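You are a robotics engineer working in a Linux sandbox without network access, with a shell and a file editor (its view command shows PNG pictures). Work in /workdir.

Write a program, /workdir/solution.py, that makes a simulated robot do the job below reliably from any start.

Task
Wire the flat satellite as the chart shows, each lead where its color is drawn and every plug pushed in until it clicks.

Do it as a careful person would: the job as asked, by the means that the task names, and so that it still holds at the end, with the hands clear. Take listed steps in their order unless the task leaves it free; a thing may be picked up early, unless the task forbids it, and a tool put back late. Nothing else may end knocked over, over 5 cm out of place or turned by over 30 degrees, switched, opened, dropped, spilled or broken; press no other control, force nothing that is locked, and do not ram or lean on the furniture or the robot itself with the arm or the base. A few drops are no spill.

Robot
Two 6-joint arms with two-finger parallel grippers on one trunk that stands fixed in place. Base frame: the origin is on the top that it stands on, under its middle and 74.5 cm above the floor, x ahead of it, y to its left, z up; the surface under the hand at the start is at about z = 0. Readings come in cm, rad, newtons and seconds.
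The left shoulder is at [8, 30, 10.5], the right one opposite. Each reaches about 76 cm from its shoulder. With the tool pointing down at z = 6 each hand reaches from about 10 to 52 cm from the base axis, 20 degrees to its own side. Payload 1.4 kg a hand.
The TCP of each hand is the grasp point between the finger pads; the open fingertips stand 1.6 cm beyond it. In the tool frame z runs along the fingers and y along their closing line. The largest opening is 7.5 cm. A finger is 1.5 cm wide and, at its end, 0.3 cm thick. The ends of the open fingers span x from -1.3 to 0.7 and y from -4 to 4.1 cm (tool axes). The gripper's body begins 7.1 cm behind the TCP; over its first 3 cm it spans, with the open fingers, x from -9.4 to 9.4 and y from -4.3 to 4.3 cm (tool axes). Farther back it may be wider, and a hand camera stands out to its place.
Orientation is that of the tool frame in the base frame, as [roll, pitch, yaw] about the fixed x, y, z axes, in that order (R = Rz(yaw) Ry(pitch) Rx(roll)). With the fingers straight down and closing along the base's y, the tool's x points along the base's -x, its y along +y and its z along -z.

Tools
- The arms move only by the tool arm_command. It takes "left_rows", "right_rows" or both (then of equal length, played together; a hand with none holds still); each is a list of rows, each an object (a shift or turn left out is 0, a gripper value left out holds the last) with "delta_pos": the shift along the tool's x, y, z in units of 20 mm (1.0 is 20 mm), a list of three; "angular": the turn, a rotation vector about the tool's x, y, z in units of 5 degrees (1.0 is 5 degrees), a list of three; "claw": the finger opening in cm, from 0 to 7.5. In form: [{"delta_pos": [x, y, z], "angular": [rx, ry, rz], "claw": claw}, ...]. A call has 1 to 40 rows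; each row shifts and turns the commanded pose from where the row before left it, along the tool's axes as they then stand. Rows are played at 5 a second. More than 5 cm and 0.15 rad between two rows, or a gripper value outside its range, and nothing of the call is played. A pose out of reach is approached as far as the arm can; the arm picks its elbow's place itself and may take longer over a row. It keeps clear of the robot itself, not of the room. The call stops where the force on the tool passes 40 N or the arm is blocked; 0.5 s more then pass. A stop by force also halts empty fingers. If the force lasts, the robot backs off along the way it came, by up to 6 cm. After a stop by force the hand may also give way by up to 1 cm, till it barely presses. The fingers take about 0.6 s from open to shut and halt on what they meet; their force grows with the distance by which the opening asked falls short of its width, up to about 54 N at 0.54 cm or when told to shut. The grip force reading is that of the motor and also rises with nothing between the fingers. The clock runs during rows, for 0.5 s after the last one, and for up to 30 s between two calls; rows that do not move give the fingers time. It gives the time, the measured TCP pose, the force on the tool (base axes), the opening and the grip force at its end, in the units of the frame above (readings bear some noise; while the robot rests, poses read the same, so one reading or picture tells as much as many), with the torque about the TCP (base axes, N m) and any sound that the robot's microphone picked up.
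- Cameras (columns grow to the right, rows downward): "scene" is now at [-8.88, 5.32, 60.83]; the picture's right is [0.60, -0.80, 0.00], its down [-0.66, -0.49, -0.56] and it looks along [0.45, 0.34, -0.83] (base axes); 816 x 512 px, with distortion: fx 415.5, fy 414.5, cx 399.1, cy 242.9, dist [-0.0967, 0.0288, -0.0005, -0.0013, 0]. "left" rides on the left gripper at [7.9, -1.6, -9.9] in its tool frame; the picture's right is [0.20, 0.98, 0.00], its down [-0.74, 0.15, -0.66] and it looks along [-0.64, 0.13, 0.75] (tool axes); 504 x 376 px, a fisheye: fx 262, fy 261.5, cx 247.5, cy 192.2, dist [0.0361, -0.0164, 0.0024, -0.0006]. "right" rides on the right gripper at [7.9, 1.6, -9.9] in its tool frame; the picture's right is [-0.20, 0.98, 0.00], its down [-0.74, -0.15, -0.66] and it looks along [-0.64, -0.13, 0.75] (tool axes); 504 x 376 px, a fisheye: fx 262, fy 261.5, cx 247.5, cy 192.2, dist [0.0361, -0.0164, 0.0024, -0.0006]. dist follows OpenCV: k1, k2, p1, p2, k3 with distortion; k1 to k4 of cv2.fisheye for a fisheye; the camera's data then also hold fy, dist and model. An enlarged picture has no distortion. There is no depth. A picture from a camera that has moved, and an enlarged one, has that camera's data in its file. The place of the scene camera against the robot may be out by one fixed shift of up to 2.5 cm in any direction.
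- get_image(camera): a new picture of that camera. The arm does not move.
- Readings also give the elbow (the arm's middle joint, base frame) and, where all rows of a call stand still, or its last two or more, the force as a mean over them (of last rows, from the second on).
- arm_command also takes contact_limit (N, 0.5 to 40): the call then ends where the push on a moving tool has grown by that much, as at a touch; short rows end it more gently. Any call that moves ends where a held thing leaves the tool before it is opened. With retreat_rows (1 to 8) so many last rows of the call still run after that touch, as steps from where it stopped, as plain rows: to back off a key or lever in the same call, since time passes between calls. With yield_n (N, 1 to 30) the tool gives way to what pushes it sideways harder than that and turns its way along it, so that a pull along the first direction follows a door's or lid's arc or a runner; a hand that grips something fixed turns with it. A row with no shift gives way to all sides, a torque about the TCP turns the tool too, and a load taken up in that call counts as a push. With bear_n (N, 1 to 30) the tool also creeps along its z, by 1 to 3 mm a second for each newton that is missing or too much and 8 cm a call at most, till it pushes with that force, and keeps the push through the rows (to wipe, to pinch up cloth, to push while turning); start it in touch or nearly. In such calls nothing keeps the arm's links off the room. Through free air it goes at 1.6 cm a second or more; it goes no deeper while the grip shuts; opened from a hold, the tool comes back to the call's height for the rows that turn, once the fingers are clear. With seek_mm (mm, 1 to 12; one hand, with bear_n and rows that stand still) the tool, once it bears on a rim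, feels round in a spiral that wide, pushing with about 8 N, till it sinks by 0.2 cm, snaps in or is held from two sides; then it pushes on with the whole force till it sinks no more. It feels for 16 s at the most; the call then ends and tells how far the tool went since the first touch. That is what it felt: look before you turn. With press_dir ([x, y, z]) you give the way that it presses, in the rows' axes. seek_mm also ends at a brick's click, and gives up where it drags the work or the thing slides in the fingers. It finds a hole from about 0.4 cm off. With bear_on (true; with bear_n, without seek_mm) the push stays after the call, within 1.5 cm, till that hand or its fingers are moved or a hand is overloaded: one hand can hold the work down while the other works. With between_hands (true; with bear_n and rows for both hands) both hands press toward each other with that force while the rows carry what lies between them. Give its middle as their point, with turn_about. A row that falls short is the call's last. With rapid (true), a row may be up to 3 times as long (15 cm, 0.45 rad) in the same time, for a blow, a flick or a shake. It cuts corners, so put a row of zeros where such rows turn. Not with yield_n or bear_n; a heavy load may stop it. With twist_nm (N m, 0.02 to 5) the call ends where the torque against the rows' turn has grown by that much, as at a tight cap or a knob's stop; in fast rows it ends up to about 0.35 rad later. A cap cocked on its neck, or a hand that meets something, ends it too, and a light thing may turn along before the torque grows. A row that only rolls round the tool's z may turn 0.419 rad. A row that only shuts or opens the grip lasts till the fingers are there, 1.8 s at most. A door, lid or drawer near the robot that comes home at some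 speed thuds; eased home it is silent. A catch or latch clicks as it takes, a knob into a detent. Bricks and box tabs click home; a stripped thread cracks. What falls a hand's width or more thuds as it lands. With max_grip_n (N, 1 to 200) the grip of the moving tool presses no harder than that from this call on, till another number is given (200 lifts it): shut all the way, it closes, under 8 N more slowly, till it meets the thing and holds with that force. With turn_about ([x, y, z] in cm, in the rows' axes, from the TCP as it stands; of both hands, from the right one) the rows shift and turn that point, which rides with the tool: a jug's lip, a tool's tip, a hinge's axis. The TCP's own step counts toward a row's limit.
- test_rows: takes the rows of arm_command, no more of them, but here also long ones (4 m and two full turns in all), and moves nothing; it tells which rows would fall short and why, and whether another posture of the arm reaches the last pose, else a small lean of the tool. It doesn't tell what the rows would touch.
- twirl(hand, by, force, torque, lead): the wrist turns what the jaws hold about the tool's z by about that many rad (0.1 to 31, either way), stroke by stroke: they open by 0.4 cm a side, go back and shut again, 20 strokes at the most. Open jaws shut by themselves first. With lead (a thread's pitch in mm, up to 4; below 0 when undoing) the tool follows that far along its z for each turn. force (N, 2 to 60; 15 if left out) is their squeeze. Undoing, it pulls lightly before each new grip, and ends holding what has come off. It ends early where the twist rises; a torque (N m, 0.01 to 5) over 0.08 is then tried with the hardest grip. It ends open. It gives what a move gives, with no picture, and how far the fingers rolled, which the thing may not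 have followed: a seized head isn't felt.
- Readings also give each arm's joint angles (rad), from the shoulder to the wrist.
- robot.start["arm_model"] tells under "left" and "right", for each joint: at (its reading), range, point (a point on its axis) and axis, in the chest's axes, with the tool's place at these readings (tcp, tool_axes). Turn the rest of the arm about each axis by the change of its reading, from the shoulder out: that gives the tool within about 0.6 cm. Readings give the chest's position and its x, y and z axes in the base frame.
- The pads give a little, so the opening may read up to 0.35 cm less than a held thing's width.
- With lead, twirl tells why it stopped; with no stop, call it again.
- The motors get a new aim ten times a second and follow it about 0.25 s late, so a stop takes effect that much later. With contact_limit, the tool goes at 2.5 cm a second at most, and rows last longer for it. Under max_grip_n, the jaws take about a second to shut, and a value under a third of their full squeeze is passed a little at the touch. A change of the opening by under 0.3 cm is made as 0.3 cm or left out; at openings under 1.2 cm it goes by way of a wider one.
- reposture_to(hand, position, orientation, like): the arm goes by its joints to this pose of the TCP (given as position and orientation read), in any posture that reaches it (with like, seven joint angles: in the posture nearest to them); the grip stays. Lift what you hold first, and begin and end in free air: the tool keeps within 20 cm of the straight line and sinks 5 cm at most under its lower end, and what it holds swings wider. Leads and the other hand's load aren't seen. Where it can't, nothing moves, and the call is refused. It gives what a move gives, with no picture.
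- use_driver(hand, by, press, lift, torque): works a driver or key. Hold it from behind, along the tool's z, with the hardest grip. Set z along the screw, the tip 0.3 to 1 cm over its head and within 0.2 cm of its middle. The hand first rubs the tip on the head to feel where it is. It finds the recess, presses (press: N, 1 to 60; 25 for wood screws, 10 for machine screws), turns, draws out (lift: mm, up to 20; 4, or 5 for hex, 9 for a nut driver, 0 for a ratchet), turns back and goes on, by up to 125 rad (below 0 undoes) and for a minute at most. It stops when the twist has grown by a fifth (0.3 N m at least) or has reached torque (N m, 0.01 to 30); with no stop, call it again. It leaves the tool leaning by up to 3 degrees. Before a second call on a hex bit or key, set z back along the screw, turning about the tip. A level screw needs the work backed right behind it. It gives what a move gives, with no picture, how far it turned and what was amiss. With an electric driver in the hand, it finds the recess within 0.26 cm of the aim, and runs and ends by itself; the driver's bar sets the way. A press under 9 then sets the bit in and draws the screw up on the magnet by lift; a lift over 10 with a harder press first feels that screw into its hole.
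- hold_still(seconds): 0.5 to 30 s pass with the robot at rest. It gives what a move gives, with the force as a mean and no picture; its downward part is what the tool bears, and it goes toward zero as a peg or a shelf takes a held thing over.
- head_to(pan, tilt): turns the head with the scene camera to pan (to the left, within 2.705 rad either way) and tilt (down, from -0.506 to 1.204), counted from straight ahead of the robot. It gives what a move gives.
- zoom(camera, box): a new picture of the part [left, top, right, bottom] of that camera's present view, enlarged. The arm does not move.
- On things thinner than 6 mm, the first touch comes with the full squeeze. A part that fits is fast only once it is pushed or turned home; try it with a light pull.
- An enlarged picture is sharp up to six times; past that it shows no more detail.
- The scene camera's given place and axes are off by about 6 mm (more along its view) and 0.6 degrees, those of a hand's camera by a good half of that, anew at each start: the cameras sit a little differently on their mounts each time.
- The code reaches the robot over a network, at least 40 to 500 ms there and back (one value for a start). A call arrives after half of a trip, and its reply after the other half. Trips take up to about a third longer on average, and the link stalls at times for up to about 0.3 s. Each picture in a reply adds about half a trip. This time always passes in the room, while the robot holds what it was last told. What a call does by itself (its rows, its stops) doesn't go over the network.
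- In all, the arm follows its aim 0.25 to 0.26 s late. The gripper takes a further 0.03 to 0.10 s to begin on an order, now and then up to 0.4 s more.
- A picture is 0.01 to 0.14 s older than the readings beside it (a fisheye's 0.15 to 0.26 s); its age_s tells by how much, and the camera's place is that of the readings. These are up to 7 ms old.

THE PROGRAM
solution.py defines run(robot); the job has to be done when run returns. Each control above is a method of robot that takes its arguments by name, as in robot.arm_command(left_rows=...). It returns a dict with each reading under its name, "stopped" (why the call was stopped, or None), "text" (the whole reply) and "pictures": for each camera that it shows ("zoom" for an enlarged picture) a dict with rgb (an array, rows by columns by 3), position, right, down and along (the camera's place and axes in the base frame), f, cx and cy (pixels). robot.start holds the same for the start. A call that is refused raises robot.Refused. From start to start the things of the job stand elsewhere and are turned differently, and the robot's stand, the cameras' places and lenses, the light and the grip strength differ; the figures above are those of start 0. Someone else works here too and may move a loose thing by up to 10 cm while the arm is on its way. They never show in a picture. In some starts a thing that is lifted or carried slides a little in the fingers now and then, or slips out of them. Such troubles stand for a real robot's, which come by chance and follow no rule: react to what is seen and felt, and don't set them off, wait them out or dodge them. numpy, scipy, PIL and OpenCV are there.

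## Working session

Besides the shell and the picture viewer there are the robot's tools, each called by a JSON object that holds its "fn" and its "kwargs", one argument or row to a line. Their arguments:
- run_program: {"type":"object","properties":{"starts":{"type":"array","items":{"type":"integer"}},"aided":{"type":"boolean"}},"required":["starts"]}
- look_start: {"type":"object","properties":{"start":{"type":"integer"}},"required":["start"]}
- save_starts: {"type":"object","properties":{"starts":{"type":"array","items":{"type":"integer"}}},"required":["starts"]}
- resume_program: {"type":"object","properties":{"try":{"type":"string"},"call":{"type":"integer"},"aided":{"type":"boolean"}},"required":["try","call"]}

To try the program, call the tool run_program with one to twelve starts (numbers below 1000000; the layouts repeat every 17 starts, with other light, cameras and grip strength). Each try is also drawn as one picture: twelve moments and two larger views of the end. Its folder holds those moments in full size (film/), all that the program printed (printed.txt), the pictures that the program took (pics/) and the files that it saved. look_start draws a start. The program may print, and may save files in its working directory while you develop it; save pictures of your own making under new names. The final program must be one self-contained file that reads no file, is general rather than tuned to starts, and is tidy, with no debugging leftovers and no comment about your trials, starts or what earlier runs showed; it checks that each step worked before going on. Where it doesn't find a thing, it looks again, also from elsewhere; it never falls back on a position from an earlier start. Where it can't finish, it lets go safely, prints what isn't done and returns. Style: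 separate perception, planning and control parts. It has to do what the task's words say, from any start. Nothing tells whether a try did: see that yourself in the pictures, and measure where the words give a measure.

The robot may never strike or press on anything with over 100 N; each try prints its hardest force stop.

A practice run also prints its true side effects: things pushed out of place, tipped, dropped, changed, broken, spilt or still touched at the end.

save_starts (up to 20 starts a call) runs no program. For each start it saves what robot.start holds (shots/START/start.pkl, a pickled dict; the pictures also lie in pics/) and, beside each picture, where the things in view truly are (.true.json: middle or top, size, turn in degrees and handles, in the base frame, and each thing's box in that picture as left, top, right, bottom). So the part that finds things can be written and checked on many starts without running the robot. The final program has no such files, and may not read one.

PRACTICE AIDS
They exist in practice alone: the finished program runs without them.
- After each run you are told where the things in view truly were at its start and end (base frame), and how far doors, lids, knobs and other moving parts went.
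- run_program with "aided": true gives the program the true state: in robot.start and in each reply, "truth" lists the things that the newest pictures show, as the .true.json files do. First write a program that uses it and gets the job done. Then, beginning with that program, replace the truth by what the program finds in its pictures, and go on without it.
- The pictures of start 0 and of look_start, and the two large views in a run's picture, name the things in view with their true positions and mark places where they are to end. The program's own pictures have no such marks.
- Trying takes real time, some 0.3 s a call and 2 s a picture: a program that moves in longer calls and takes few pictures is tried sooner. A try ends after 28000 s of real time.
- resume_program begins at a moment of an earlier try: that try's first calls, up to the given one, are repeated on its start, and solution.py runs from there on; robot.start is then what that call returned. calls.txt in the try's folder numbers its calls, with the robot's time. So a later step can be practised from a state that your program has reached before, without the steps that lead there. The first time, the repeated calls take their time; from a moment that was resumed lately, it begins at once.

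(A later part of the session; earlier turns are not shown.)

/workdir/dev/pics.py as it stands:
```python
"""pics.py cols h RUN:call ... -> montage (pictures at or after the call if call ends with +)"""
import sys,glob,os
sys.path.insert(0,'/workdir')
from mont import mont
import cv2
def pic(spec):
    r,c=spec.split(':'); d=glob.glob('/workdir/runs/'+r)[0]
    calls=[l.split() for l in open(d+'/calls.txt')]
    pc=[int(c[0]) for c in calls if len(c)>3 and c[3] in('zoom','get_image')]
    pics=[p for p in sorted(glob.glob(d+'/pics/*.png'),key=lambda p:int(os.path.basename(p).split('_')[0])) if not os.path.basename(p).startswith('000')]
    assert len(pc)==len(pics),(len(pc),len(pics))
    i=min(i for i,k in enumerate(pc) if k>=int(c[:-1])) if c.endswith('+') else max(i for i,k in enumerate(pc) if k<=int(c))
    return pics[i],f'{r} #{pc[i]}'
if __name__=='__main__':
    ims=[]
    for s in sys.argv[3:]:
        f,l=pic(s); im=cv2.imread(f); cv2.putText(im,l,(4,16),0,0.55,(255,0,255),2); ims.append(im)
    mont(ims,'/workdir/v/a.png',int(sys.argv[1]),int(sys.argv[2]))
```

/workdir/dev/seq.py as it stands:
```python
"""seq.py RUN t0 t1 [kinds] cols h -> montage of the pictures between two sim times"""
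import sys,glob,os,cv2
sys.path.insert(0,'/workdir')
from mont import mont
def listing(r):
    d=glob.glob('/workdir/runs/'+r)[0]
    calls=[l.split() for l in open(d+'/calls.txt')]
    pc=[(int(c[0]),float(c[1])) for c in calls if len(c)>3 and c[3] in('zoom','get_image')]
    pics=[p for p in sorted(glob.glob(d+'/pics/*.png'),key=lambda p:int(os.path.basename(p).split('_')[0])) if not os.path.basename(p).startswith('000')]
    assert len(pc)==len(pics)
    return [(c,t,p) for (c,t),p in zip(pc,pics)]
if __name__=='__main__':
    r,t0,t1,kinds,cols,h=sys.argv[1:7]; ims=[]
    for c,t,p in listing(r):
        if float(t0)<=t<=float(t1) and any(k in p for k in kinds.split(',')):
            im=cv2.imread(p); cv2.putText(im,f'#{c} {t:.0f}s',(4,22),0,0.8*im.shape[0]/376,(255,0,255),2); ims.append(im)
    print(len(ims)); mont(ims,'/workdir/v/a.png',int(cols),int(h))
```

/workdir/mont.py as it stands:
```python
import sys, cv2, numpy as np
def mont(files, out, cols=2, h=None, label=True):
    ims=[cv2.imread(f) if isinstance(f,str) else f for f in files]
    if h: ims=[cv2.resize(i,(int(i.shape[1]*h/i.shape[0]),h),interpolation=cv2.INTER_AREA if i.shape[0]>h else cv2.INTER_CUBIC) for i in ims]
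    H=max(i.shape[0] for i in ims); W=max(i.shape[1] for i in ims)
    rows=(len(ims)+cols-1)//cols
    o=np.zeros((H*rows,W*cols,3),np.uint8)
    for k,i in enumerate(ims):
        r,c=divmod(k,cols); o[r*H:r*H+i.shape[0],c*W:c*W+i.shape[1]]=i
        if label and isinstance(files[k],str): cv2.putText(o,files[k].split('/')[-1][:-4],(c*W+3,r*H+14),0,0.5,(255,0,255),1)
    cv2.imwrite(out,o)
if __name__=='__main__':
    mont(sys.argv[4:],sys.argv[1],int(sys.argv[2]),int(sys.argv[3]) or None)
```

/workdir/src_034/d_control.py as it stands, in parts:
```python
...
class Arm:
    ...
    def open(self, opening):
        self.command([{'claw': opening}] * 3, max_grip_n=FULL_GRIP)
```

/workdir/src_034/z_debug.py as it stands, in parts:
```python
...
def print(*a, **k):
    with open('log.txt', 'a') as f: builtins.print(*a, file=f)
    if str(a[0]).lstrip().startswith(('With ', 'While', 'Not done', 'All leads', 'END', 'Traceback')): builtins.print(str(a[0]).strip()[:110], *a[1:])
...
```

View /workdir/v/a.png

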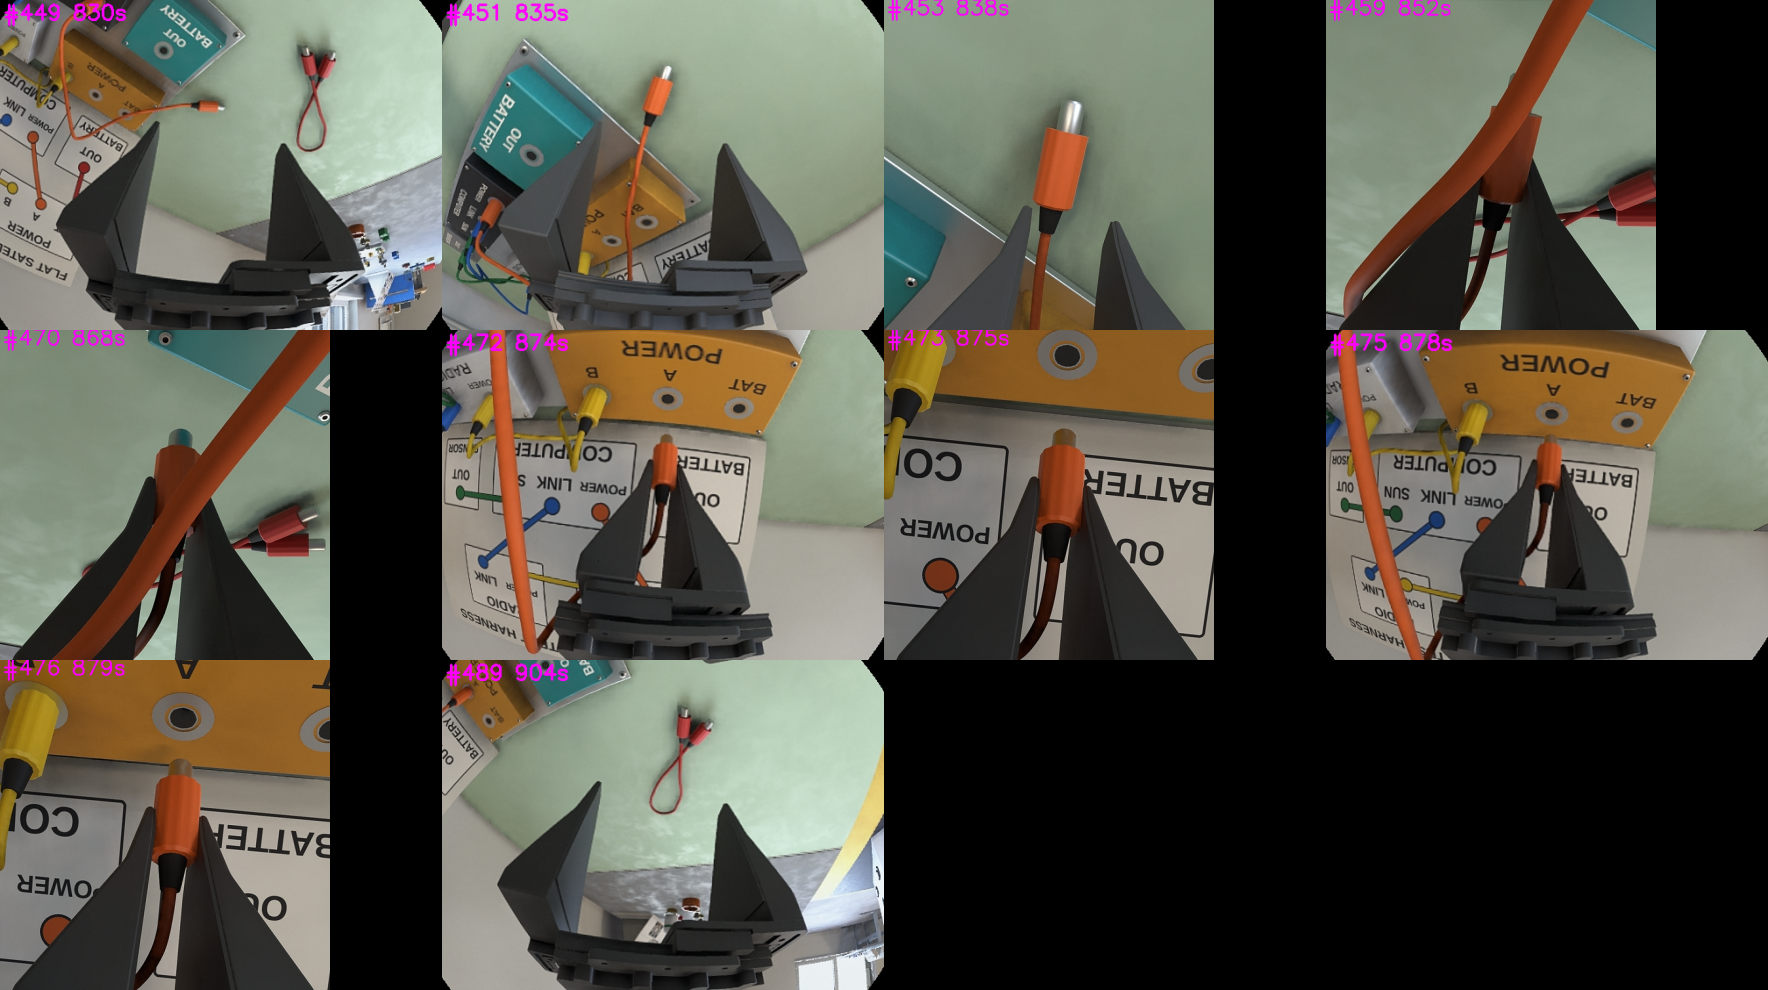

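```bash
cd /workdir && python3 dev/seq.py 034_start238 940 1003 _left,_zoom,_scene 4 300; sed -n 530,547p runs/034_start238/calls.txt | tr '\n' ';'; cp v/a.png v/b.png; python3 dev/pics.py 5 260 034_start239:68 034_start239:74 034_start239:86 034_start244:373 034_start244:379 034_start244:390 034_start244:394 034_start244:401 034_start244:410 033_start231:71
```

```text
9
530 968.3 s arm_command;531 970.8 s arm_command;532 973.4 s arm_command;533 975.9 s arm_command;534 977.6 s arm_command;535 979.4 s arm_command;536 980.9 s arm_command;537 982.4 s arm_command;538 983.9 s arm_command;539 985.4 s arm_command;540 988.0 s arm_command;541 989.5 s arm_command;542 991.4 s arm_command;543 993.0 s arm_command;544 996.7 s arm_command;545 998.0 s head_to;546 998.3 s get_image;547 998.6 s zoom;
```

View /workdir/v/b.png

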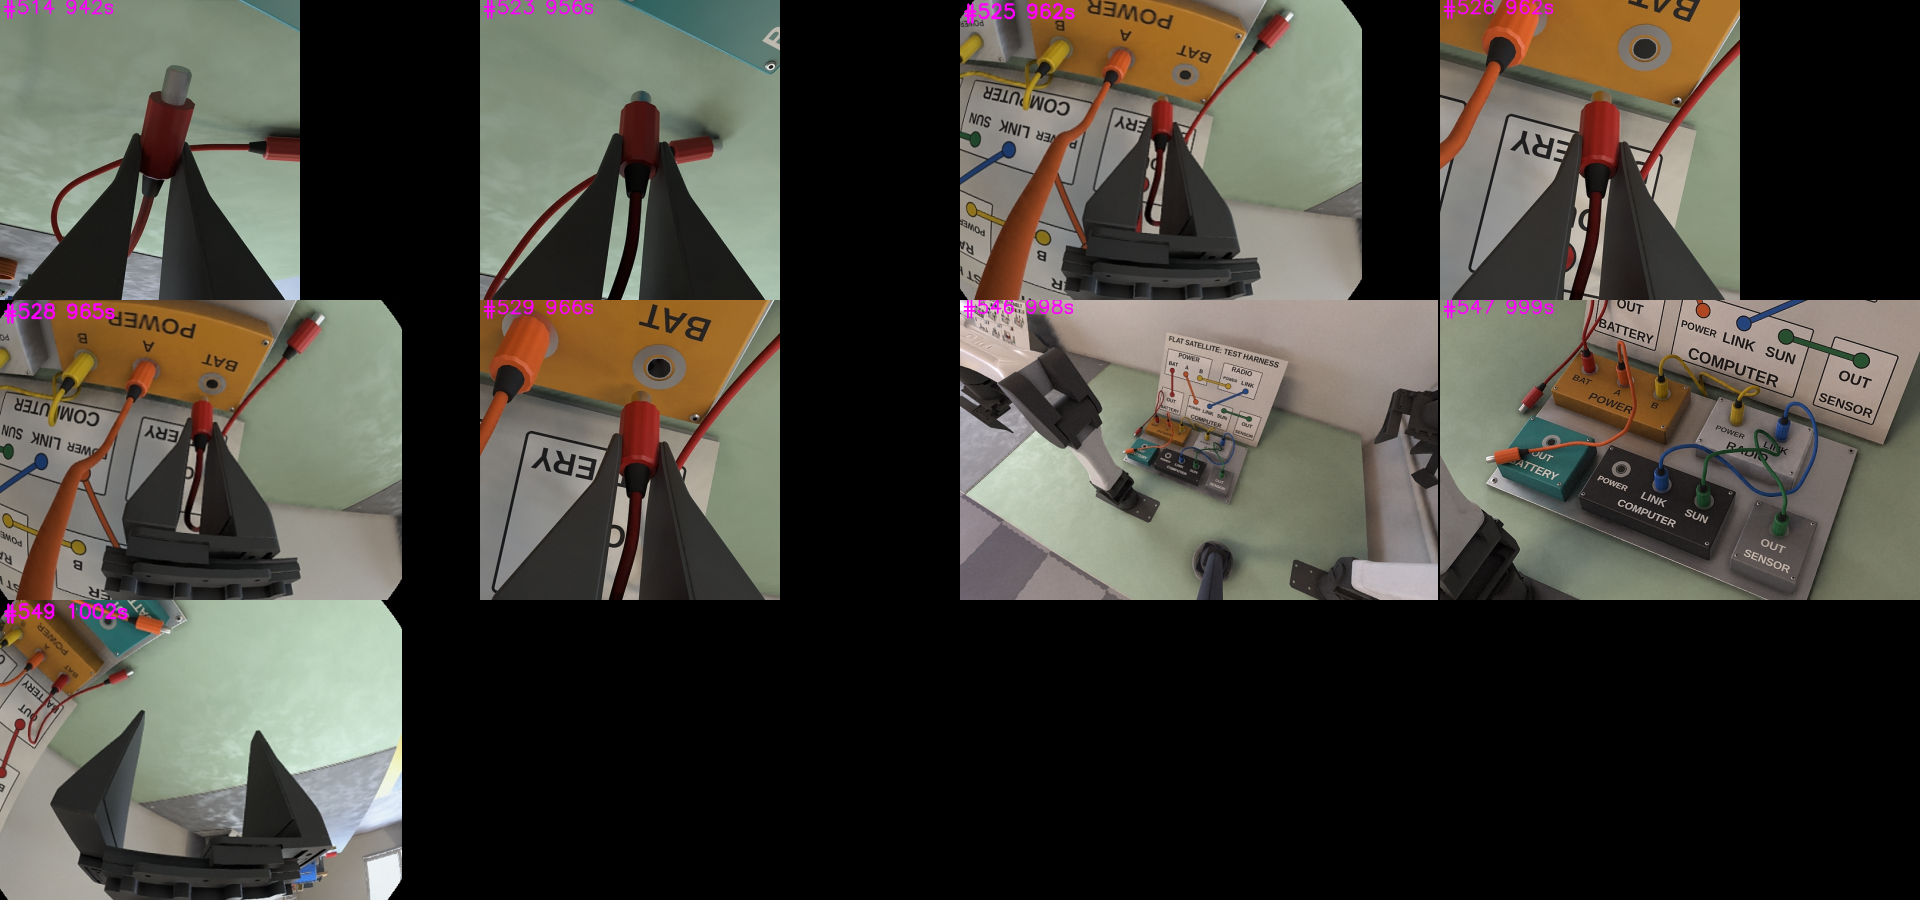

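View /workdir/v/a.png

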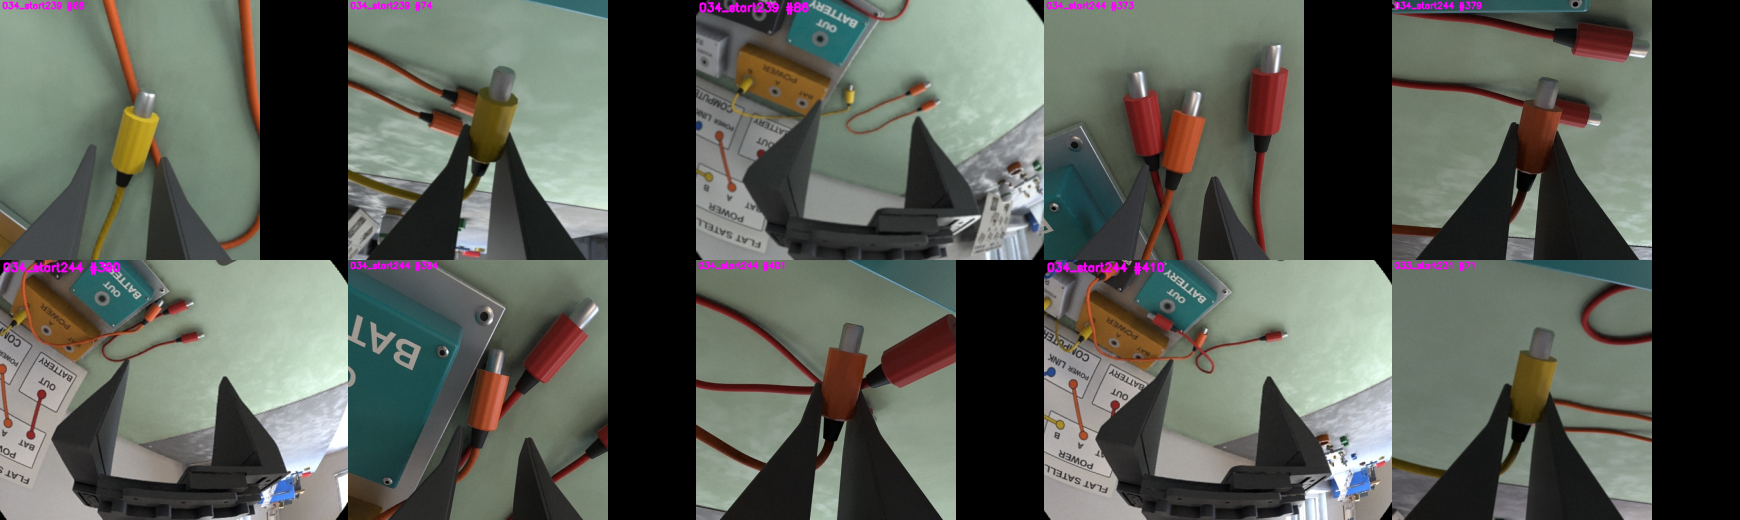

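```bash
cd /workdir && python3 - <<'EOF'
def d(r,a,b):
    c=[l.split() for l in open(f'runs/{r}/calls.txt')]; c={int(x[0]):(float(x[1]),x[3]) for x in c if len(x)>3 and x[0].isdigit()}
    print(r,a,' '.join(f"{c[k][0]-c[k-1][0]:.1f}{c[k][1][0] if c[k][1][0]!='a' else ''}" for k in range(a+1,b+1)))
d('034_start239',74,86); d('034_start244',379,390); d('034_start244',401,410); d('033_start231',71,83); d('034_start243',198,209); d('033_start230',381,392)
print('normal'); d('034_start238',459,470); d('034_start238',514,523)
EOF
grep -B14 "held thing left" runs/031*/log.txt runs/028*/log.txt runs/026*/log.txt runs/029*/log.txt | grep -E "held \[| tip err|With|down err" | cut -c6-190 | sed 's/log.txt//' | head -50
```

```text
034_start239 74 1.6 1.6 1.7 1.9 2.0 1.9 1.5 1.9 1.5 1.5 3.4 0.3g
034_start244 379 1.4 1.4 1.6 1.6 1.6 1.6 1.6 1.4 1.4 2.2 0.1g
034_start244 401 1.5 1.4 1.6 1.6 2.6 1.4 1.4 3.4 0.1g
033_start231 71 1.6 1.5 1.3 1.7 1.6 1.7 1.7 2.9 1.9 1.4 3.3 0.2g
034_start243 198 1.6 1.5 1.7 1.9 1.9 2.9 1.5 1.5 6.9 1.4h 0.2g
033_start230 381 1.6 1.5 1.6 1.7 1.6 1.7 0.8 1.4 1.5 3.3 0.1g
normal
034_start238 459 1.6 1.5 1.7 1.7 1.8 1.5 1.3 1.3 1.7 2.1 0.2z
034_start238 514 1.6 1.5 1.7 1.7 1.8 1.7 1.7 1.9 0.2z
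031_start219/-806s #425 down err [0.21 0.03 0.33] held [ 0.99 -0.14  1.25] th 88 F [3.4, -0.9, 13.9]
031_start219/-816s #430 held [1.31 0.09 1.32] th 92.9 [0.97 0.68 0.86] w 1.33 at [30.91 41.26  6.93] tilt 63 TRUE [30.8, 40.8, 7.1] yaw 67 tilt 60
031_start219/-825s #435  tip err [-0.17  0.31 -0.41] lag [-0.1 -0.2 -0.4  1.  -1.1 -0.2] w 1.44
031_start219/-827s #436  tip err [-0.15  0.45  0.02] lag [ 0.1 -0.  -0.7  1.5 -2.4  0.1] w 1.44
031_start219/:With the orange lead: the left arm stopped in row 6 (left hand): the held thing left the tool; the commanded pose is now the measured one.
```

{"fn": "run_program", "kwargs": {
  "starts": [1013,1014,1015,1016,1017,1018,1019,1020,1021,1022,1023,1024]
}}

```text
start 1013: the program ran to its end; ended at 915 s after 503 calls; force stops 0; side effects: none; picture: runs/035_start1013/film.png
truly, at the start (base frame, cm): red lead middle [24.6, 39.5, 0.3]; orange lead middle [26.0, 54.5, 0.3]; orange plug middle [15.9, 55.3, 0.8], turned -83.0 degrees; orange plug middle [16.5, 51.1, 0.8], turned -83.0 degrees; yellow lead middle [40.9, 67.2, 0.3]; yellow plug middle [31.6, 71.1, 0.8], turned -100.0 degrees; yellow plug middle [30.8, 67.0, 0.8], turned -100.0 degrees; blue lead middle [48.2, -21.1, 0.3]; blue plug middle [40.5, -14.6, 0.8], turned -118.0 degrees; blue plug middle [38.5, -18.3, 0.8], turned -118.0 degrees; green lead middle [31.7, -7.2, 0.3]; green plug middle [24.0, -0.7, 0.8], turned -118.0 degrees; green plug middle [22.0, -4.4, 0.8], turned -118.0 degrees; wiring chart middle [61.5, 19.7, 13.3], turned -94.0 degrees
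truly, at the end (base frame, cm): red lead middle [41.1, 38.5, 7.6]; red plug middle [45.0, 35.0, 4.9], turned -100.0 degrees; red plug middle [33.4, 33.5, 4.9], turned -108.0 degrees; orange lead middle [40.4, 28.4, 7.4]; orange plug middle [33.4, 24.5, 4.9], turned -83.0 degrees; orange plug middle [45.0, 30.0, 4.9], turned -111.0 degrees; yellow lead middle [48.4, 17.5, 5.3]; yellow plug middle [45.0, 15.3, 4.9], turned -139.0 degrees; yellow plug middle [45.0, 25.0, 4.9], turned -83.0 degrees; blue lead middle [42.3, 17.2, 11.1]; blue plug middle [45.0, 9.7, 4.9], turned -84.0 degrees; blue plug middle [33.4, 19.5, 4.9], turned -72.0 degrees; green lead middle [38.1, 10.1, 11.4]; green plug middle [33.4, 6.0, 4.9], turned -104.0 degrees; green plug middle [33.4, 14.5, 4.9], turned -47.0 degrees
The yellow plug clicked into POWER B.
The yellow plug clicked into RADIO POWER.
The blue plug clicked into RADIO LINK.
The blue plug clicked into COMPUTER LINK.
The green plug clicked into SENSOR OUT.
The green plug clicked into COMPUTER SUN.
The orange plug clicked into COMPUTER POWER.
The orange plug clicked into POWER A.
The red plug clicked into POWER BAT.
With the red lead: the plug does not turn upright in this grip.
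The red plug clicked into BATTERY OUT.
All leads are plugged in.

start 1014: the program ran to its end; ended at 1046 s after 614 calls; force stops 0; side effects: none; picture: runs/035_start1014/film.png
truly, at the start (base frame, cm): red lead middle [25.5, 38.9, 0.7]; red plug middle [17.5, 40.2, 0.8], turned -116.0 degrees; red plug middle [15.6, 36.4, 0.8], turned -116.0 degrees; orange lead middle [44.9, 52.1, 0.3]; orange plug middle [37.1, 58.6, 0.8], turned -118.0 degrees; orange plug middle [35.2, 54.9, 0.8], turned -118.0 degrees; yellow lead middle [33.7, 61.7, 0.3]; yellow plug middle [24.9, 64.5, 0.8], turned -112.0 degrees; yellow plug middle [23.4, 60.6, 0.8], turned -112.0 degrees; blue lead middle [19.9, -16.4, 0.3]; blue plug middle [12.0, -10.1, 0.8], turned -117.0 degrees; blue plug middle [10.1, -13.8, 0.8], turned -117.0 degrees; green lead middle [28.5, -3.0, 0.3]; green plug middle [18.3, -4.6, 0.8], turned -63.0 degrees; green plug middle [20.2, -8.4, 0.8], turned -63.0 degrees; heater collar middle [30.5, 103.0, 1.4], turned -90.0 degrees
truly, at the end (base frame, cm): red lead middle [34.1, 39.5, 8.3]; red plug middle [28.4, 33.6, 4.9], turned -101.0 degrees; red plug middle [40.0, 35.0, 4.9], turned -116.0 degrees; orange lead middle [37.2, 22.6, 9.4]; orange plug middle [40.0, 30.0, 4.9], turned -133.0 degrees; orange plug middle [28.4, 24.5, 4.9], turned -83.0 degrees; yellow lead middle [44.8, 19.2, 7.5]; yellow plug middle [40.0, 15.3, 4.9], turned -160.0 degrees; yellow plug middle [40.0, 25.0, 4.9], turned -83.0 degrees; blue lead middle [37.2, 11.7, 7.1]; blue plug middle [40.0, 9.7, 4.9], turned -101.0 degrees; blue plug middle [28.4, 19.5, 4.9], turned -26.0 degrees; green lead middle [33.3, 10.7, 11.1]; green plug middle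 [28.4, 6.0, 4.9], turned -108.0 degrees; green plug middle [28.4, 14.5, 4.9], turned -45.0 degrees
The yellow plug clicked into POWER B.
The yellow plug clicked into RADIO POWER.
The blue plug clicked into RADIO LINK.
The blue plug clicked into COMPUTER LINK.
The green plug clicked into SENSOR OUT.
The green plug clicked into COMPUTER SUN.
The orange plug clicked into COMPUTER POWER.
The orange plug clicked into POWER A.
The red plug clicked into POWER BAT.
The red plug clicked into BATTERY OUT.
All leads are plugged in.

start 1015: the program ran to its end; ended at 1023 s after 617 calls; force stops 0; side effects: none; picture: runs/035_start1015/film.png
truly, at the start (base frame, cm): red lead middle [40.4, 44.7, 0.3]; red plug middle [30.9, 48.0, 0.8], turned -97.0 degrees; red plug middle [30.3, 43.9, 0.8], turned -97.0 degrees; orange lead middle [22.7, 55.6, 0.3]; orange plug middle [13.0, 58.5, 0.8], turned -95.0 degrees; orange plug middle [12.7, 54.3, 0.8], turned -95.0 degrees; yellow lead middle [33.6, 68.2, 0.3]; yellow plug middle [23.5, 67.5, 0.8], turned -74.0 degrees; yellow plug middle [24.7, 63.4, 0.8], turned -74.0 degrees; blue lead middle [20.7, -10.6, 0.3]; blue plug middle [12.5, -4.7, 0.8], turned -113.0 degrees; blue plug middle [10.8, -8.6, 0.8], turned -114.0 degrees; green lead middle [29.2, -8.1, 0.4]; green plug middle [19.8, -4.3, 0.8], turned -100.0 degrees; green plug middle [19.1, -8.5, 0.8], turned -99.0 degrees; wiring chart middle [51.7, 10.9, 13.3], turned -94.0 degrees
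truly, at the end (base frame, cm): red lead middle [30.0, 34.2, 13.4]; red plug middle [23.4, 33.5, 4.9], turned 179.0 degrees; red plug middle [35.0, 35.0, 4.9], turned -97.0 degrees; orange lead middle [34.1, 25.9, 7.5]; orange plug middle [35.0, 30.0, 4.9], turned -147.0 degrees; orange plug middle [23.4, 24.5, 4.9], turned -69.0 degrees; yellow lead middle [38.8, 17.9, 5.0]; yellow plug middle [35.0, 15.3, 4.9], turned -137.0 degrees; yellow plug middle [35.0, 25.0, 4.9], turned -105.0 degrees; blue lead middle [31.1, 11.8, 6.0]; blue plug middle [23.5, 19.5, 4.9], turned 101.0 degrees; blue plug middle [35.0, 9.7, 4.9], turned -79.0 degrees; green lead middle [27.1, 10.2, 12.5]; green plug middle [23.4, 6.0, 4.9], turned -135.0 degrees; green plug middle [23.4, 14.5, 4.9], turned -66.0 degrees
The yellow plug clicked into POWER B.
With the yellow lead: the left arm stopped in row 3 (left hand): the held thing left the tool; the commanded pose is now the measured one.
The yellow plug clicked into RADIO POWER.
The blue plug clicked into RADIO LINK.
The blue plug clicked into COMPUTER LINK.
The green plug clicked into SENSOR OUT.
The green plug clicked into COMPUTER SUN.
The orange plug clicked into COMPUTER POWER.
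With the orange lead: the plug slipped out of the fingers.
With the orange lead: the left arm stopped in row 4 (left hand): the held thing left the tool; the commanded pose is now the measured one.
The orange plug clicked into POWER A.
With the red lead: the fingers missed the plug.
The red plug clicked into POWER BAT.
The red plug clicked into BATTERY OUT.
All leads are plugged in.

start 1016: the program ran to its end; ended at 1205 s after 593 calls; force stops 0; side effects: none; picture: runs/035_start1016/film.png
truly, at the start (base frame, cm): red lead middle [24.3, 50.3, 0.4]; red plug middle [14.6, 47.7, 0.7], turned -65.0 degrees; red plug middle [16.5, 43.8, 0.7], turned -65.0 degrees; orange lead middle [26.9, 51.6, 0.5]; orange plug middle [18.0, 56.3, 0.7], turned -106.0 degrees; orange plug middle [16.6, 52.0, 0.7], turned -102.0 degrees; yellow lead middle [43.8, 63.8, 0.3]; yellow plug middle [34.3, 67.1, 0.8], turned -97.0 degrees; yellow plug middle [33.8, 63.0, 0.8], turned -97.0 degrees; blue lead middle [45.1, -11.1, 0.3]; blue plug middle [36.1, -5.9, 0.8], turned -96.0 degrees; blue plug middle [35.7, -10.1, 0.8], turned -96.0 degrees; green lead middle [25.7, -4.8, 0.3]; green plug middle [15.6, -4.0, 0.8], turned -83.0 degrees; green plug middle [16.1, -8.2, 0.8], turned -83.0 degrees; wiring chart middle [56.9, 11.1, 13.3], turned -87.0 degrees
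truly, at the end (base frame, cm): red lead middle [36.8, 38.9, 8.3]; red plug middle [28.4, 33.5, 4.9], turned -115.0 degrees; red plug middle [40.0, 35.0, 4.9], turned -116.0 degrees; orange lead middle [39.1, 25.7, 8.4]; orange plug middle [40.0, 30.0, 4.9], turned -178.0 degrees; orange plug middle [28.5, 24.5, 4.9], turned -95.0 degrees; yellow lead middle [42.8, 17.0, 5.8]; yellow plug middle [40.0, 15.3, 4.9], turned -158.0 degrees; yellow plug middle [40.0, 25.0, 4.9], turned -83.0 degrees; blue lead middle [36.3, 16.5, 12.1]; blue plug middle [40.0, 9.7, 4.9], turned -106.0 degrees; blue plug middle [28.4, 19.5, 4.9], turned -51.0 degrees; green lead middle [27.3, 9.3, 6.4]; green plug middle [28.4, 14.5, 4.9], turned -175.0 degrees; green plug middle [28.4, 6.0, 4.9], turned -132.0 degrees
The yellow plug clicked into POWER B.
The yellow plug clicked into RADIO POWER.
The blue plug clicked into RADIO LINK.
The blue plug clicked into COMPUTER LINK.
The green plug clicked into SENSOR OUT.
With the green lead: the plug does not turn upright in this grip.
The green plug clicked into COMPUTER SUN.
The orange plug clicked into COMPUTER POWER.
The orange plug clicked into POWER A.
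The red plug clicked into POWER BAT.
The red plug clicked into BATTERY OUT.
All leads are plugged in.

start 1017: the program ran to its end; ended at 843 s after 506 calls; force stops 0; side effects: none; picture: runs/035_start1017/film.png
truly, at the start (base frame, cm): red lead middle [36.2, 45.8, 0.3]; red plug middle [26.3, 47.2, 0.8], turned -86.0 degrees; red plug middle [26.6, 43.0, 0.8], turned -86.0 degrees; orange lead middle [20.0, 44.7, 0.4]; orange plug middle [13.6, 43.7, 0.8], turned -113.0 degrees; orange plug middle [12.0, 39.8, 0.8], turned -113.0 degrees; yellow lead middle [18.4, 51.9, 0.3]; yellow plug middle [8.3, 52.5, 0.8], turned -81.0 degrees; yellow plug middle [9.0, 48.4, 0.8], turned -81.0 degrees; blue lead middle [33.4, -24.0, 0.3]; blue plug middle [24.8, -18.8, 0.8], turned -110.0 degrees; blue plug middle [23.4, -22.7, 0.8], turned -110.0 degrees; green lead middle [18.6, -1.4, 0.5]; green plug middle [11.1, 5.6, 0.8], turned -118.0 degrees; green plug middle [9.1, 1.9, 0.8], turned -118.0 degrees; heater collar middle [25.5, 103.0, 1.4], turned -90.0 degrees
truly, at the end (base frame, cm): red lead middle [30.2, 32.4, 13.5]; red plug middle [23.4, 33.4, 4.9], turned -158.0 degrees; red plug middle [35.0, 35.0, 4.9], turned -79.0 degrees; orange lead middle [29.6, 30.9, 6.1]; orange plug middle [23.4, 24.5, 4.9], turned -87.0 degrees; orange plug middle [35.0, 30.0, 4.9], turned -67.0 degrees; yellow lead middle [40.2, 19.3, 8.1]; yellow plug middle [35.0, 25.0, 4.9], turned -82.0 degrees; yellow plug middle [35.0, 15.3, 4.9], turned -68.0 degrees; blue lead middle [30.4, 11.4, 6.7]; blue plug middle [35.0, 9.7, 4.9], turned -89.0 degrees; blue plug middle [23.4, 19.5, 4.9], turned -40.0 degrees; green lead middle [28.6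, 8.6, 9.0]; green plug middle [23.4, 14.5, 4.9], turned 153.0 degrees; green plug middle [23.4, 6.0, 4.9], turned -114.0 degrees
The yellow plug clicked into POWER B.
The yellow plug clicked into RADIO POWER.
The blue plug clicked into RADIO LINK.
The blue plug clicked into COMPUTER LINK.
The green plug clicked into SENSOR OUT.
With the green lead: the plug does not turn upright in this grip.
The green plug clicked into COMPUTER SUN.
The orange plug clicked into COMPUTER POWER.
With the orange lead: the fingers missed the plug.
With the orange lead: the plug does not turn upright in this grip.
The orange plug clicked into POWER A.
With the red lead: the fingers did not get down to the plug.
The red plug clicked into POWER BAT.
The red plug clicked into BATTERY OUT.
All leads are plugged in.

start 1018: the program ran to its end; ended at 943 s after 556 calls; force stops 0; side effects: none; picture: runs/035_start1018/film.png
truly, at the start (base frame, cm): red lead middle [30.2, 36.9, 2.8]; red plug middle [21.2, 39.9, 0.7], turned -93.0 degrees; red plug middle [20.9, 35.6, 0.8], turned -93.0 degrees; orange lead middle [42.9, 47.5, 0.3]; orange plug middle [36.6, 55.5, 0.8], turned -129.0 degrees; orange plug middle [33.9, 52.2, 0.8], turned -129.0 degrees; yellow lead middle [41.5, 62.8, 0.3]; yellow plug middle [31.4, 62.2, 0.8], turned -98.0 degrees; blue lead middle [25.1, -14.0, 0.3]; blue plug middle [16.4, -9.0, 0.8], turned -108.0 degrees; blue plug middle [15.1, -12.9, 0.8], turned -108.0 degrees; green lead middle [30.8, -3.8, 0.3]; green plug middle [22.0, 1.1, 0.8], turned -107.0 degrees; green plug middle [20.7, -2.9, 0.8], turned -107.0 degrees
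truly, at the end (base frame, cm): red lead middle [39.7, 36.1, 12.7]; red plug middle [33.4, 33.5, 4.9], turned -116.0 degrees; red plug middle [45.0, 35.0, 4.9], turned -101.0 degrees; orange lead middle [42.7, 22.7, 8.9]; orange plug middle [45.0, 30.0, 4.9], turned -108.0 degrees; orange plug middle [33.4, 24.5, 4.9], turned -88.0 degrees; yellow lead middle [48.1, 16.9, 5.5]; yellow plug middle [45.0, 15.3, 4.9], turned -114.0 degrees; yellow plug middle [45.0, 25.0, 4.9], turned -105.0 degrees; blue lead middle [41.4, 11.6, 6.3]; blue plug middle [45.0, 9.7, 4.9], turned -79.0 degrees; blue plug middle [33.5, 19.5, 4.9], turned -49.0 degrees; green lead middle [38.5, 10.4, 8.4]; green plug middle [33.4, 14.5, 4.9], turned 177.0 degrees; green plug middle [33.4, 6.0, 4.9], turned -104.0 degrees
The yellow plug clicked into POWER B.
The yellow plug clicked into RADIO POWER.
The blue plug clicked into RADIO LINK.
With the blue lead: no blue plug was found where it can be taken.
With the blue lead: no blue plug was found where it can be taken.
The blue plug clicked into RADIO LINK.
The blue plug clicked into COMPUTER LINK.
The green plug clicked into SENSOR OUT.
The green plug clicked into COMPUTER SUN.
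The orange plug clicked into COMPUTER POWER.
The orange plug clicked into POWER A.
The red plug clicked into POWER BAT.
The red plug clicked into BATTERY OUT.
All leads are plugged in.

start 1019: the program ran to its end; ended at 947 s after 576 calls; force stops 0; side effects: none; picture: runs/035_start1019/film.png
truly, at the start (base frame, cm): red lead middle [28.3, 49.5, 0.3]; red plug middle [18.9, 45.8, 0.8], turned -56.0 degrees; red plug middle [21.2, 42.3, 0.8], turned -56.0 degrees; orange lead middle [28.7, 59.0, 0.3]; orange plug middle [19.4, 55.0, 0.8], turned -54.0 degrees; orange plug middle [21.9, 51.6, 0.8], turned -54.0 degrees; yellow lead middle [38.6, 72.1, 0.3]; yellow plug middle [28.5, 71.3, 0.8], turned -73.0 degrees; yellow plug middle [29.7, 67.3, 0.8], turned -73.0 degrees; blue lead middle [20.9, -6.9, 0.3]; blue plug middle [10.9, -8.7, 0.8], turned -68.0 degrees; blue plug middle [12.5, -12.6, 0.8], turned -68.0 degrees; green lead middle [21.9, -1.6, 0.5]; green plug middle [14.8, 5.7, 0.8], turned -120.0 degrees; green plug middle [12.7, 2.1, 0.8], turned -120.0 degrees; wiring chart middle [57.5, 22.4, 13.3], turned -89.0 degrees
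truly, at the end (base frame, cm): red lead middle [34.4, 35.4, 5.0]; red plug middle [39.9, 35.0, 4.9], turned -79.0 degrees; red plug middle [28.4, 33.5, 4.9], turned -92.0 degrees; orange lead middle [37.8, 22.8, 8.9]; orange plug middle [40.0, 30.0, 4.9], turned -108.0 degrees; orange plug middle [28.4, 24.5, 4.9], turned -84.0 degrees; yellow lead middle [43.0, 17.1, 5.5]; yellow plug middle [40.0, 15.3, 4.9], turned -114.0 degrees; yellow plug middle [40.0, 25.0, 4.9], turned -83.0 degrees; blue lead middle [35.0, 11.7, 5.9]; blue plug middle [28.4, 19.5, 4.9], turned 152.0 degrees; blue plug middle [40.0, 9.7, 4.9], turned -106.0 degrees; green lead middle [32.5, 10.5, 12.2]; green plug middle [28.4, 6.0, 4.9], turned -108.0 degrees; green plug middle [28.4, 14.5, 4.9], turned -45.0 degrees
The yellow plug clicked into POWER B.
The yellow plug clicked into RADIO POWER.
The blue plug clicked into RADIO LINK.
With the blue lead: the plug does not turn upright in this grip.
The blue plug clicked into COMPUTER LINK.
The green plug clicked into SENSOR OUT.
The green plug clicked into COMPUTER SUN.
The orange plug clicked into COMPUTER POWER.
The orange plug clicked into POWER A.
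The red plug clicked into POWER BAT.
With the red lead: the red plug is not where it was seen.
With the red lead: the plug does not turn upright in this grip.
The red plug clicked into BATTERY OUT.
All leads are plugged in.

start 1020: the program ran to its end; ended at 787 s after 471 calls; force stops 0; side effects: none; picture: runs/035_start1020/film.png
truly, at the start (base frame, cm): red lead middle [23.2, 46.8, 0.5]; red plug middle [13.0, 46.2, 0.7], turned -74.0 degrees; orange lead middle [25.8, 48.6, 0.4]; orange plug middle [17.7, 55.0, 0.8], turned -115.0 degrees; orange plug middle [16.3, 51.0, 0.8], turned -119.0 degrees; yellow lead middle [16.1, 63.6, 0.3]; yellow plug middle [6.8, 59.7, 0.8], turned -55.0 degrees; yellow plug middle [9.2, 56.2, 0.8], turned -55.0 degrees; blue lead middle [34.5, -13.8, 0.3]; blue plug middle [24.5, -12.9, 0.8], turned -83.0 degrees; blue plug middle [24.9, -17.0, 0.8], turned -83.0 degrees; green lead middle [24.6, -6.9, 0.3]; green plug middle [14.4, -6.7, 0.8], turned -79.0 degrees; green plug middle [15.2, -10.8, 0.8], turned -79.0 degrees; wiring chart middle [50.8, 19.3, 13.3], turned -91.0 degrees
truly, at the end (base frame, cm): red lead middle [31.1, 39.3, 10.1]; red plug middle [23.4, 33.5, 4.9], turned -107.0 degrees; red plug middle [35.0, 35.0, 4.9], turned -74.0 degrees; orange lead middle [34.3, 25.8, 7.9]; orange plug middle [35.0, 30.0, 4.9], turned -129.0 degrees; orange plug middle [23.4, 24.5, 4.9], turned -96.0 degrees; yellow lead middle [38.2, 17.2, 5.5]; yellow plug middle [35.0, 15.3, 4.9], turned -136.0 degrees; yellow plug middle [35.0, 25.0, 4.9], turned -83.0 degrees; blue lead middle [31.9, 16.6, 12.1]; blue plug middle [35.0, 9.7, 4.9], turned -102.0 degrees; blue plug middle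 [23.4, 19.5, 4.9], turned -36.0 degrees; green lead middle [28.5, 10.6, 6.9]; green plug middle [23.4, 14.5, 4.9], turned -113.0 degrees; green plug middle [23.4, 6.0, 4.9], turned -136.0 degrees
The yellow plug clicked into POWER B.
The yellow plug clicked into RADIO POWER.
The blue plug clicked into RADIO LINK.
The blue plug clicked into COMPUTER LINK.
The green plug clicked into SENSOR OUT.
The green plug clicked into COMPUTER SUN.
The orange plug clicked into COMPUTER POWER.
With the orange lead: the left arm stopped in row 3 (left hand): the held thing left the tool; the commanded pose is now the measured one.
The orange plug clicked into POWER A.
The red plug clicked into POWER BAT.
The red plug clicked into BATTERY OUT.
All leads are plugged in.

start 1021: the program ran to its end; ended at 889 s after 499 calls; force stops 0; side effects: none; picture: runs/035_start1021/film.png
truly, at the start (base frame, cm): red lead middle [23.8, 35.5, 0.6]; red plug middle [14.6, 34.1, 0.8], turned -69.0 degrees; red plug middle [16.1, 30.2, 0.8], turned -69.0 degrees; orange lead middle [44.0, 49.2, 0.3]; orange plug middle [35.5, 54.6, 0.8], turned -110.0 degrees; orange plug middle [34.1, 50.6, 0.8], turned -110.0 degrees; yellow lead middle [36.7, 65.8, 0.3]; yellow plug middle [27.3, 69.4, 0.8], turned -99.0 degrees; yellow plug middle [26.7, 65.2, 0.8], turned -99.0 degrees; blue lead middle [47.1, -11.6, 0.3]; blue plug middle [37.5, -14.6, 0.8], turned -61.0 degrees; blue plug middle [39.6, -18.3, 0.8], turned -61.0 degrees; green lead middle [30.2, -10.0, 0.3]; green plug middle [23.3, -2.6, 0.8], turned -125.0 degrees; green plug middle [20.9, -6.1, 0.8], turned -125.0 degrees
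truly, at the end (base frame, cm): red lead middle [42.2, 37.8, 9.9]; red plug middle [33.4, 33.5, 4.9], turned -136.0 degrees; red plug middle [45.0, 35.0, 4.9], turned -97.0 degrees; orange lead middle [42.8, 23.3, 8.6]; orange plug middle [45.0, 30.0, 4.9], turned -133.0 degrees; orange plug middle [33.4, 24.5, 4.9], turned -100.0 degrees; yellow lead middle [48.9, 18.2, 5.1]; yellow plug middle [45.0, 15.3, 4.9], turned -133.0 degrees; yellow plug middle [45.0, 25.0, 4.9], turned -83.0 degrees; blue lead middle [39.8, 10.9, 6.8]; blue plug middle [45.0, 9.7, 4.9], turned -123.0 degrees; blue plug middle [33.4, 19.5, 4.9], turned -97.0 degrees; green lead middle [38.4, 9.8, 10.0]; green plug middle [33.4, 6.0, 4.9], turned -104.0 degrees; green plug middle [33.3, 14.5, 4.9], turned -13.0 degrees
The yellow plug clicked into POWER B.
The yellow plug clicked into RADIO POWER.
With the blue lead: the plug does not turn upright in this grip.
The blue plug clicked into RADIO LINK.
The blue plug clicked into COMPUTER LINK.
The green plug clicked into SENSOR OUT.
The green plug clicked into COMPUTER SUN.
The orange plug clicked into COMPUTER POWER.
The orange plug clicked into POWER A.
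The red plug clicked into POWER BAT.
The red plug clicked into BATTERY OUT.
All leads are plugged in.

start 1022: the program ran to its end; ended at 992 s after 532 calls; force stops 0; side effects: none; picture: runs/035_start1022/film.png
truly, at the start (base frame, cm): red lead middle [26.0, 38.9, 0.5]; red plug middle [16.9, 35.3, 0.8], turned -64.0 degrees; red plug middle [18.8, 31.5, 0.8], turned -64.0 degrees; orange lead middle [28.3, 42.7, 0.6]; orange plug middle [20.8, 49.3, 0.8], turned -123.0 degrees; orange plug middle [18.5, 45.8, 0.8], turned -123.0 degrees; yellow lead middle [48.4, 75.8, 0.3]; yellow plug middle [39.4, 71.2, 0.8], turned -51.0 degrees; yellow plug middle [42.0, 68.0, 0.8], turned -51.0 degrees; blue lead middle [24.9, -16.5, 0.3]; blue plug middle [16.6, -10.8, 0.8], turned -113.0 degrees; blue plug middle [15.0, -14.6, 0.8], turned -113.0 degrees; green lead middle [29.4, -0.1, 0.5]; green plug middle [21.1, 6.2, 0.8], turned -109.0 degrees; green plug middle [19.8, 2.2, 0.8], turned -109.0 degrees; heater collar middle [35.5, 103.0, 1.4], turned -90.0 degrees
truly, at the end (base frame, cm): red lead middle [41.1, 37.1, 5.3]; red plug middle [33.5, 33.5, 4.9], turned 115.0 degrees; red plug middle [45.0, 35.0, 4.9], turned -108.0 degrees; orange lead middle [42.7, 22.9, 8.5]; orange plug middle [45.0, 30.0, 4.9], turned -134.0 degrees; orange plug middle [33.4, 24.5, 4.9], turned -78.0 degrees; yellow lead middle [48.1, 17.2, 5.5]; yellow plug middle [45.0, 15.3, 4.9], turned -136.0 degrees; yellow plug middle [45.0, 25.0, 4.9], turned -83.0 degrees; blue lead middle [39.8, 10.9, 6.8]; blue plug middle [45.0, 9.7, 4.9], turned -83.0 degrees; blue plug middle [33.4, 19.5, 4.9], turned -85.0 degrees; green lead middle [38.3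, 10.1, 10.8]; green plug middle [33.4, 6.0, 4.9], turned -103.0 degrees; green plug middle [33.4, 14.5, 4.9], turned -45.0 degrees
The yellow plug clicked into POWER B.
The yellow plug clicked into RADIO POWER.
The blue plug clicked into RADIO LINK.
The blue plug clicked into COMPUTER LINK.
The green plug clicked into SENSOR OUT.
With the green lead: the plug does not turn upright in this grip.
The green plug clicked into COMPUTER SUN.
The orange plug clicked into COMPUTER POWER.
The orange plug clicked into POWER A.
The red plug clicked into POWER BAT.
With the red lead: the plug does not turn upright in this grip.
The red plug clicked into BATTERY OUT.
All leads are plugged in.

start 1023: the program ran to its end; ended at 1108 s after 654 calls; force stops 0; side effects: none; picture: runs/035_start1023/film.png
truly, at the start (base frame, cm): red lead middle [34.3, 41.9, 0.3]; red plug middle [25.8, 46.3, 0.8], turned -115.0 degrees; red plug middle [24.0, 42.5, 0.8], turned -115.0 degrees; orange lead middle [45.6, 52.4, 0.3]; orange plug middle [35.7, 54.8, 0.8], turned -92.0 degrees; orange plug middle [35.6, 50.6, 0.8], turned -92.0 degrees; yellow lead middle [37.0, 68.8, 0.3]; yellow plug middle [27.2, 66.1, 0.8], turned -63.0 degrees; yellow plug middle [29.1, 62.4, 0.8], turned -63.0 degrees; blue lead middle [28.9, -8.0, 0.3]; blue plug middle [19.6, -11.9, 0.8], turned -56.0 degrees; blue plug middle [22.0, -15.3, 0.8], turned -56.0 degrees; green lead middle [45.4, -6.8, 0.3]; green plug middle [36.4, -6.1, 0.8], turned -90.0 degrees; green plug middle [36.4, -10.3, 0.8], turned -89.0 degrees; heater collar middle [35.5, 103.0, 1.4], turned -90.0 degrees
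truly, at the end (base frame, cm): red lead middle [40.9, 35.5, 4.6]; red plug middle [33.4, 33.5, 4.9], turned 96.0 degrees; red plug middle [45.0, 35.0, 4.9], turned -76.0 degrees; orange lead middle [44.2, 25.8, 8.9]; orange plug middle [45.0, 30.0, 4.9], turned -170.0 degrees; orange plug middle [33.4, 24.5, 4.9], turned -100.0 degrees; yellow lead middle [50.1, 20.7, 9.5]; yellow plug middle [45.0, 15.3, 4.9], turned -138.0 degrees; yellow plug middle [45.0, 25.0, 4.9], turned -84.0 degrees; blue lead middle [40.1, 10.6, 7.3]; blue plug middle [45.0, 9.7, 4.9], turned -89.0 degrees; blue plug middle [33.4, 19.5, 4.9], turned -27.0 degrees; green lead middle [37.5, 11.1, 10.6]; green plug middle [33.4, 6.0, 4.9], turned -126.0 degrees; green plug middle [33.4, 14.5, 4.9], turned -66.0 degrees
The yellow plug clicked into POWER B.
The yellow plug clicked into RADIO POWER.
The blue plug clicked into RADIO LINK.
The blue plug clicked into COMPUTER LINK.
The green plug clicked into SENSOR OUT.
The green plug clicked into COMPUTER SUN.
The orange plug clicked into COMPUTER POWER.
With the orange lead: the plug does not turn upright in this grip.
The orange plug clicked into POWER A.
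The red plug clicked into POWER BAT.
With the red lead: the red plug is not under the fingers.
With the red lead: the fingers missed the plug.
The red plug clicked into POWER BAT.
With the red lead: the left arm fell short.
The red plug clicked into BATTERY OUT.
All leads are plugged in.

start 1024: the program ran to its end; ended at 1088 s after 656 calls; force stops 0; side effects: none; picture: runs/035_start1024/film.png
truly, at the start (base frame, cm): red lead middle [31.8, 51.3, 0.3]; red plug middle [21.9, 49.1, 0.8], turned -64.0 degrees; red plug middle [23.9, 44.7, 0.8], turned -62.0 degrees; orange lead middle [21.4, 48.0, 0.3]; orange plug middle [11.3, 47.2, 0.8], turned -73.0 degrees; orange plug middle [12.5, 43.1, 0.8], turned -73.0 degrees; yellow lead middle [17.3, 65.6, 0.3]; yellow plug middle [7.6, 68.6, 0.8], turned -95.0 degrees; yellow plug middle [7.2, 64.5, 0.8], turned -95.0 degrees; blue lead middle [13.9, -9.7, 0.3]; blue plug middle [3.8, -9.7, 0.8], turned -78.0 degrees; blue plug middle [4.7, -13.8, 0.8], turned -78.0 degrees; green lead middle [24.9, -7.5, 0.4]; green plug middle [15.2, -4.5, 0.8], turned -95.0 degrees; green plug middle [14.8, -8.7, 0.8], turned -95.0 degrees; wiring chart middle [46.3, 23.6, 13.3], turned -85.0 degrees
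truly, at the end (base frame, cm): red lead middle [26.2, 34.6, 12.6]; red plug middle [30.0, 35.0, 4.9], turned -74.0 degrees; red plug middle [18.4, 33.5, 4.9], turned 33.0 degrees; orange lead middle [24.0, 29.4, 7.0]; orange plug middle [18.4, 24.5, 4.9], turned 123.0 degrees; orange plug middle [30.0, 30.0, 4.9], turned -68.0 degrees; yellow lead middle [31.8, 16.7, 7.4]; yellow plug middle [30.0, 25.0, 4.9], turned -87.0 degrees; yellow plug middle [30.0, 15.3, 4.9], turned 12.0 degrees; blue lead middle [24.2, 10.7, 8.9]; blue plug middle [30.0, 9.7, 4.9], turned -121.0 degrees; blue plug middle [18.4, 19.5, 4.9], turned -48.0 degrees; green lead middle [23.8, 10.1, 10.4]; green plug middle [18.4, 6.0, 4.9], turned -124.0 degrees; green plug middle [18.4, 14.5, 4.9], turned -36.0 degrees
The yellow plug clicked into POWER B.
The yellow plug clicked into RADIO POWER.
With the blue lead: the left arm stopped in row 18 (left hand): the arm was blocked (arm near the robot's body); the commanded pose is now the measured one.
With the blue lead: the left arm fell short.
The blue plug clicked into RADIO LINK.
The blue plug clicked into COMPUTER LINK.
The green plug clicked into SENSOR OUT.
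The green plug clicked into COMPUTER SUN.
The orange plug clicked into POWER A.
The orange plug clicked into COMPUTER POWER.
With the red lead: the left arm fell short.
The red plug clicked into POWER BAT.
With the red lead: the hand cannot get at BATTERY OUT.
The red plug clicked into BATTERY OUT.
All leads are plugged in.
```

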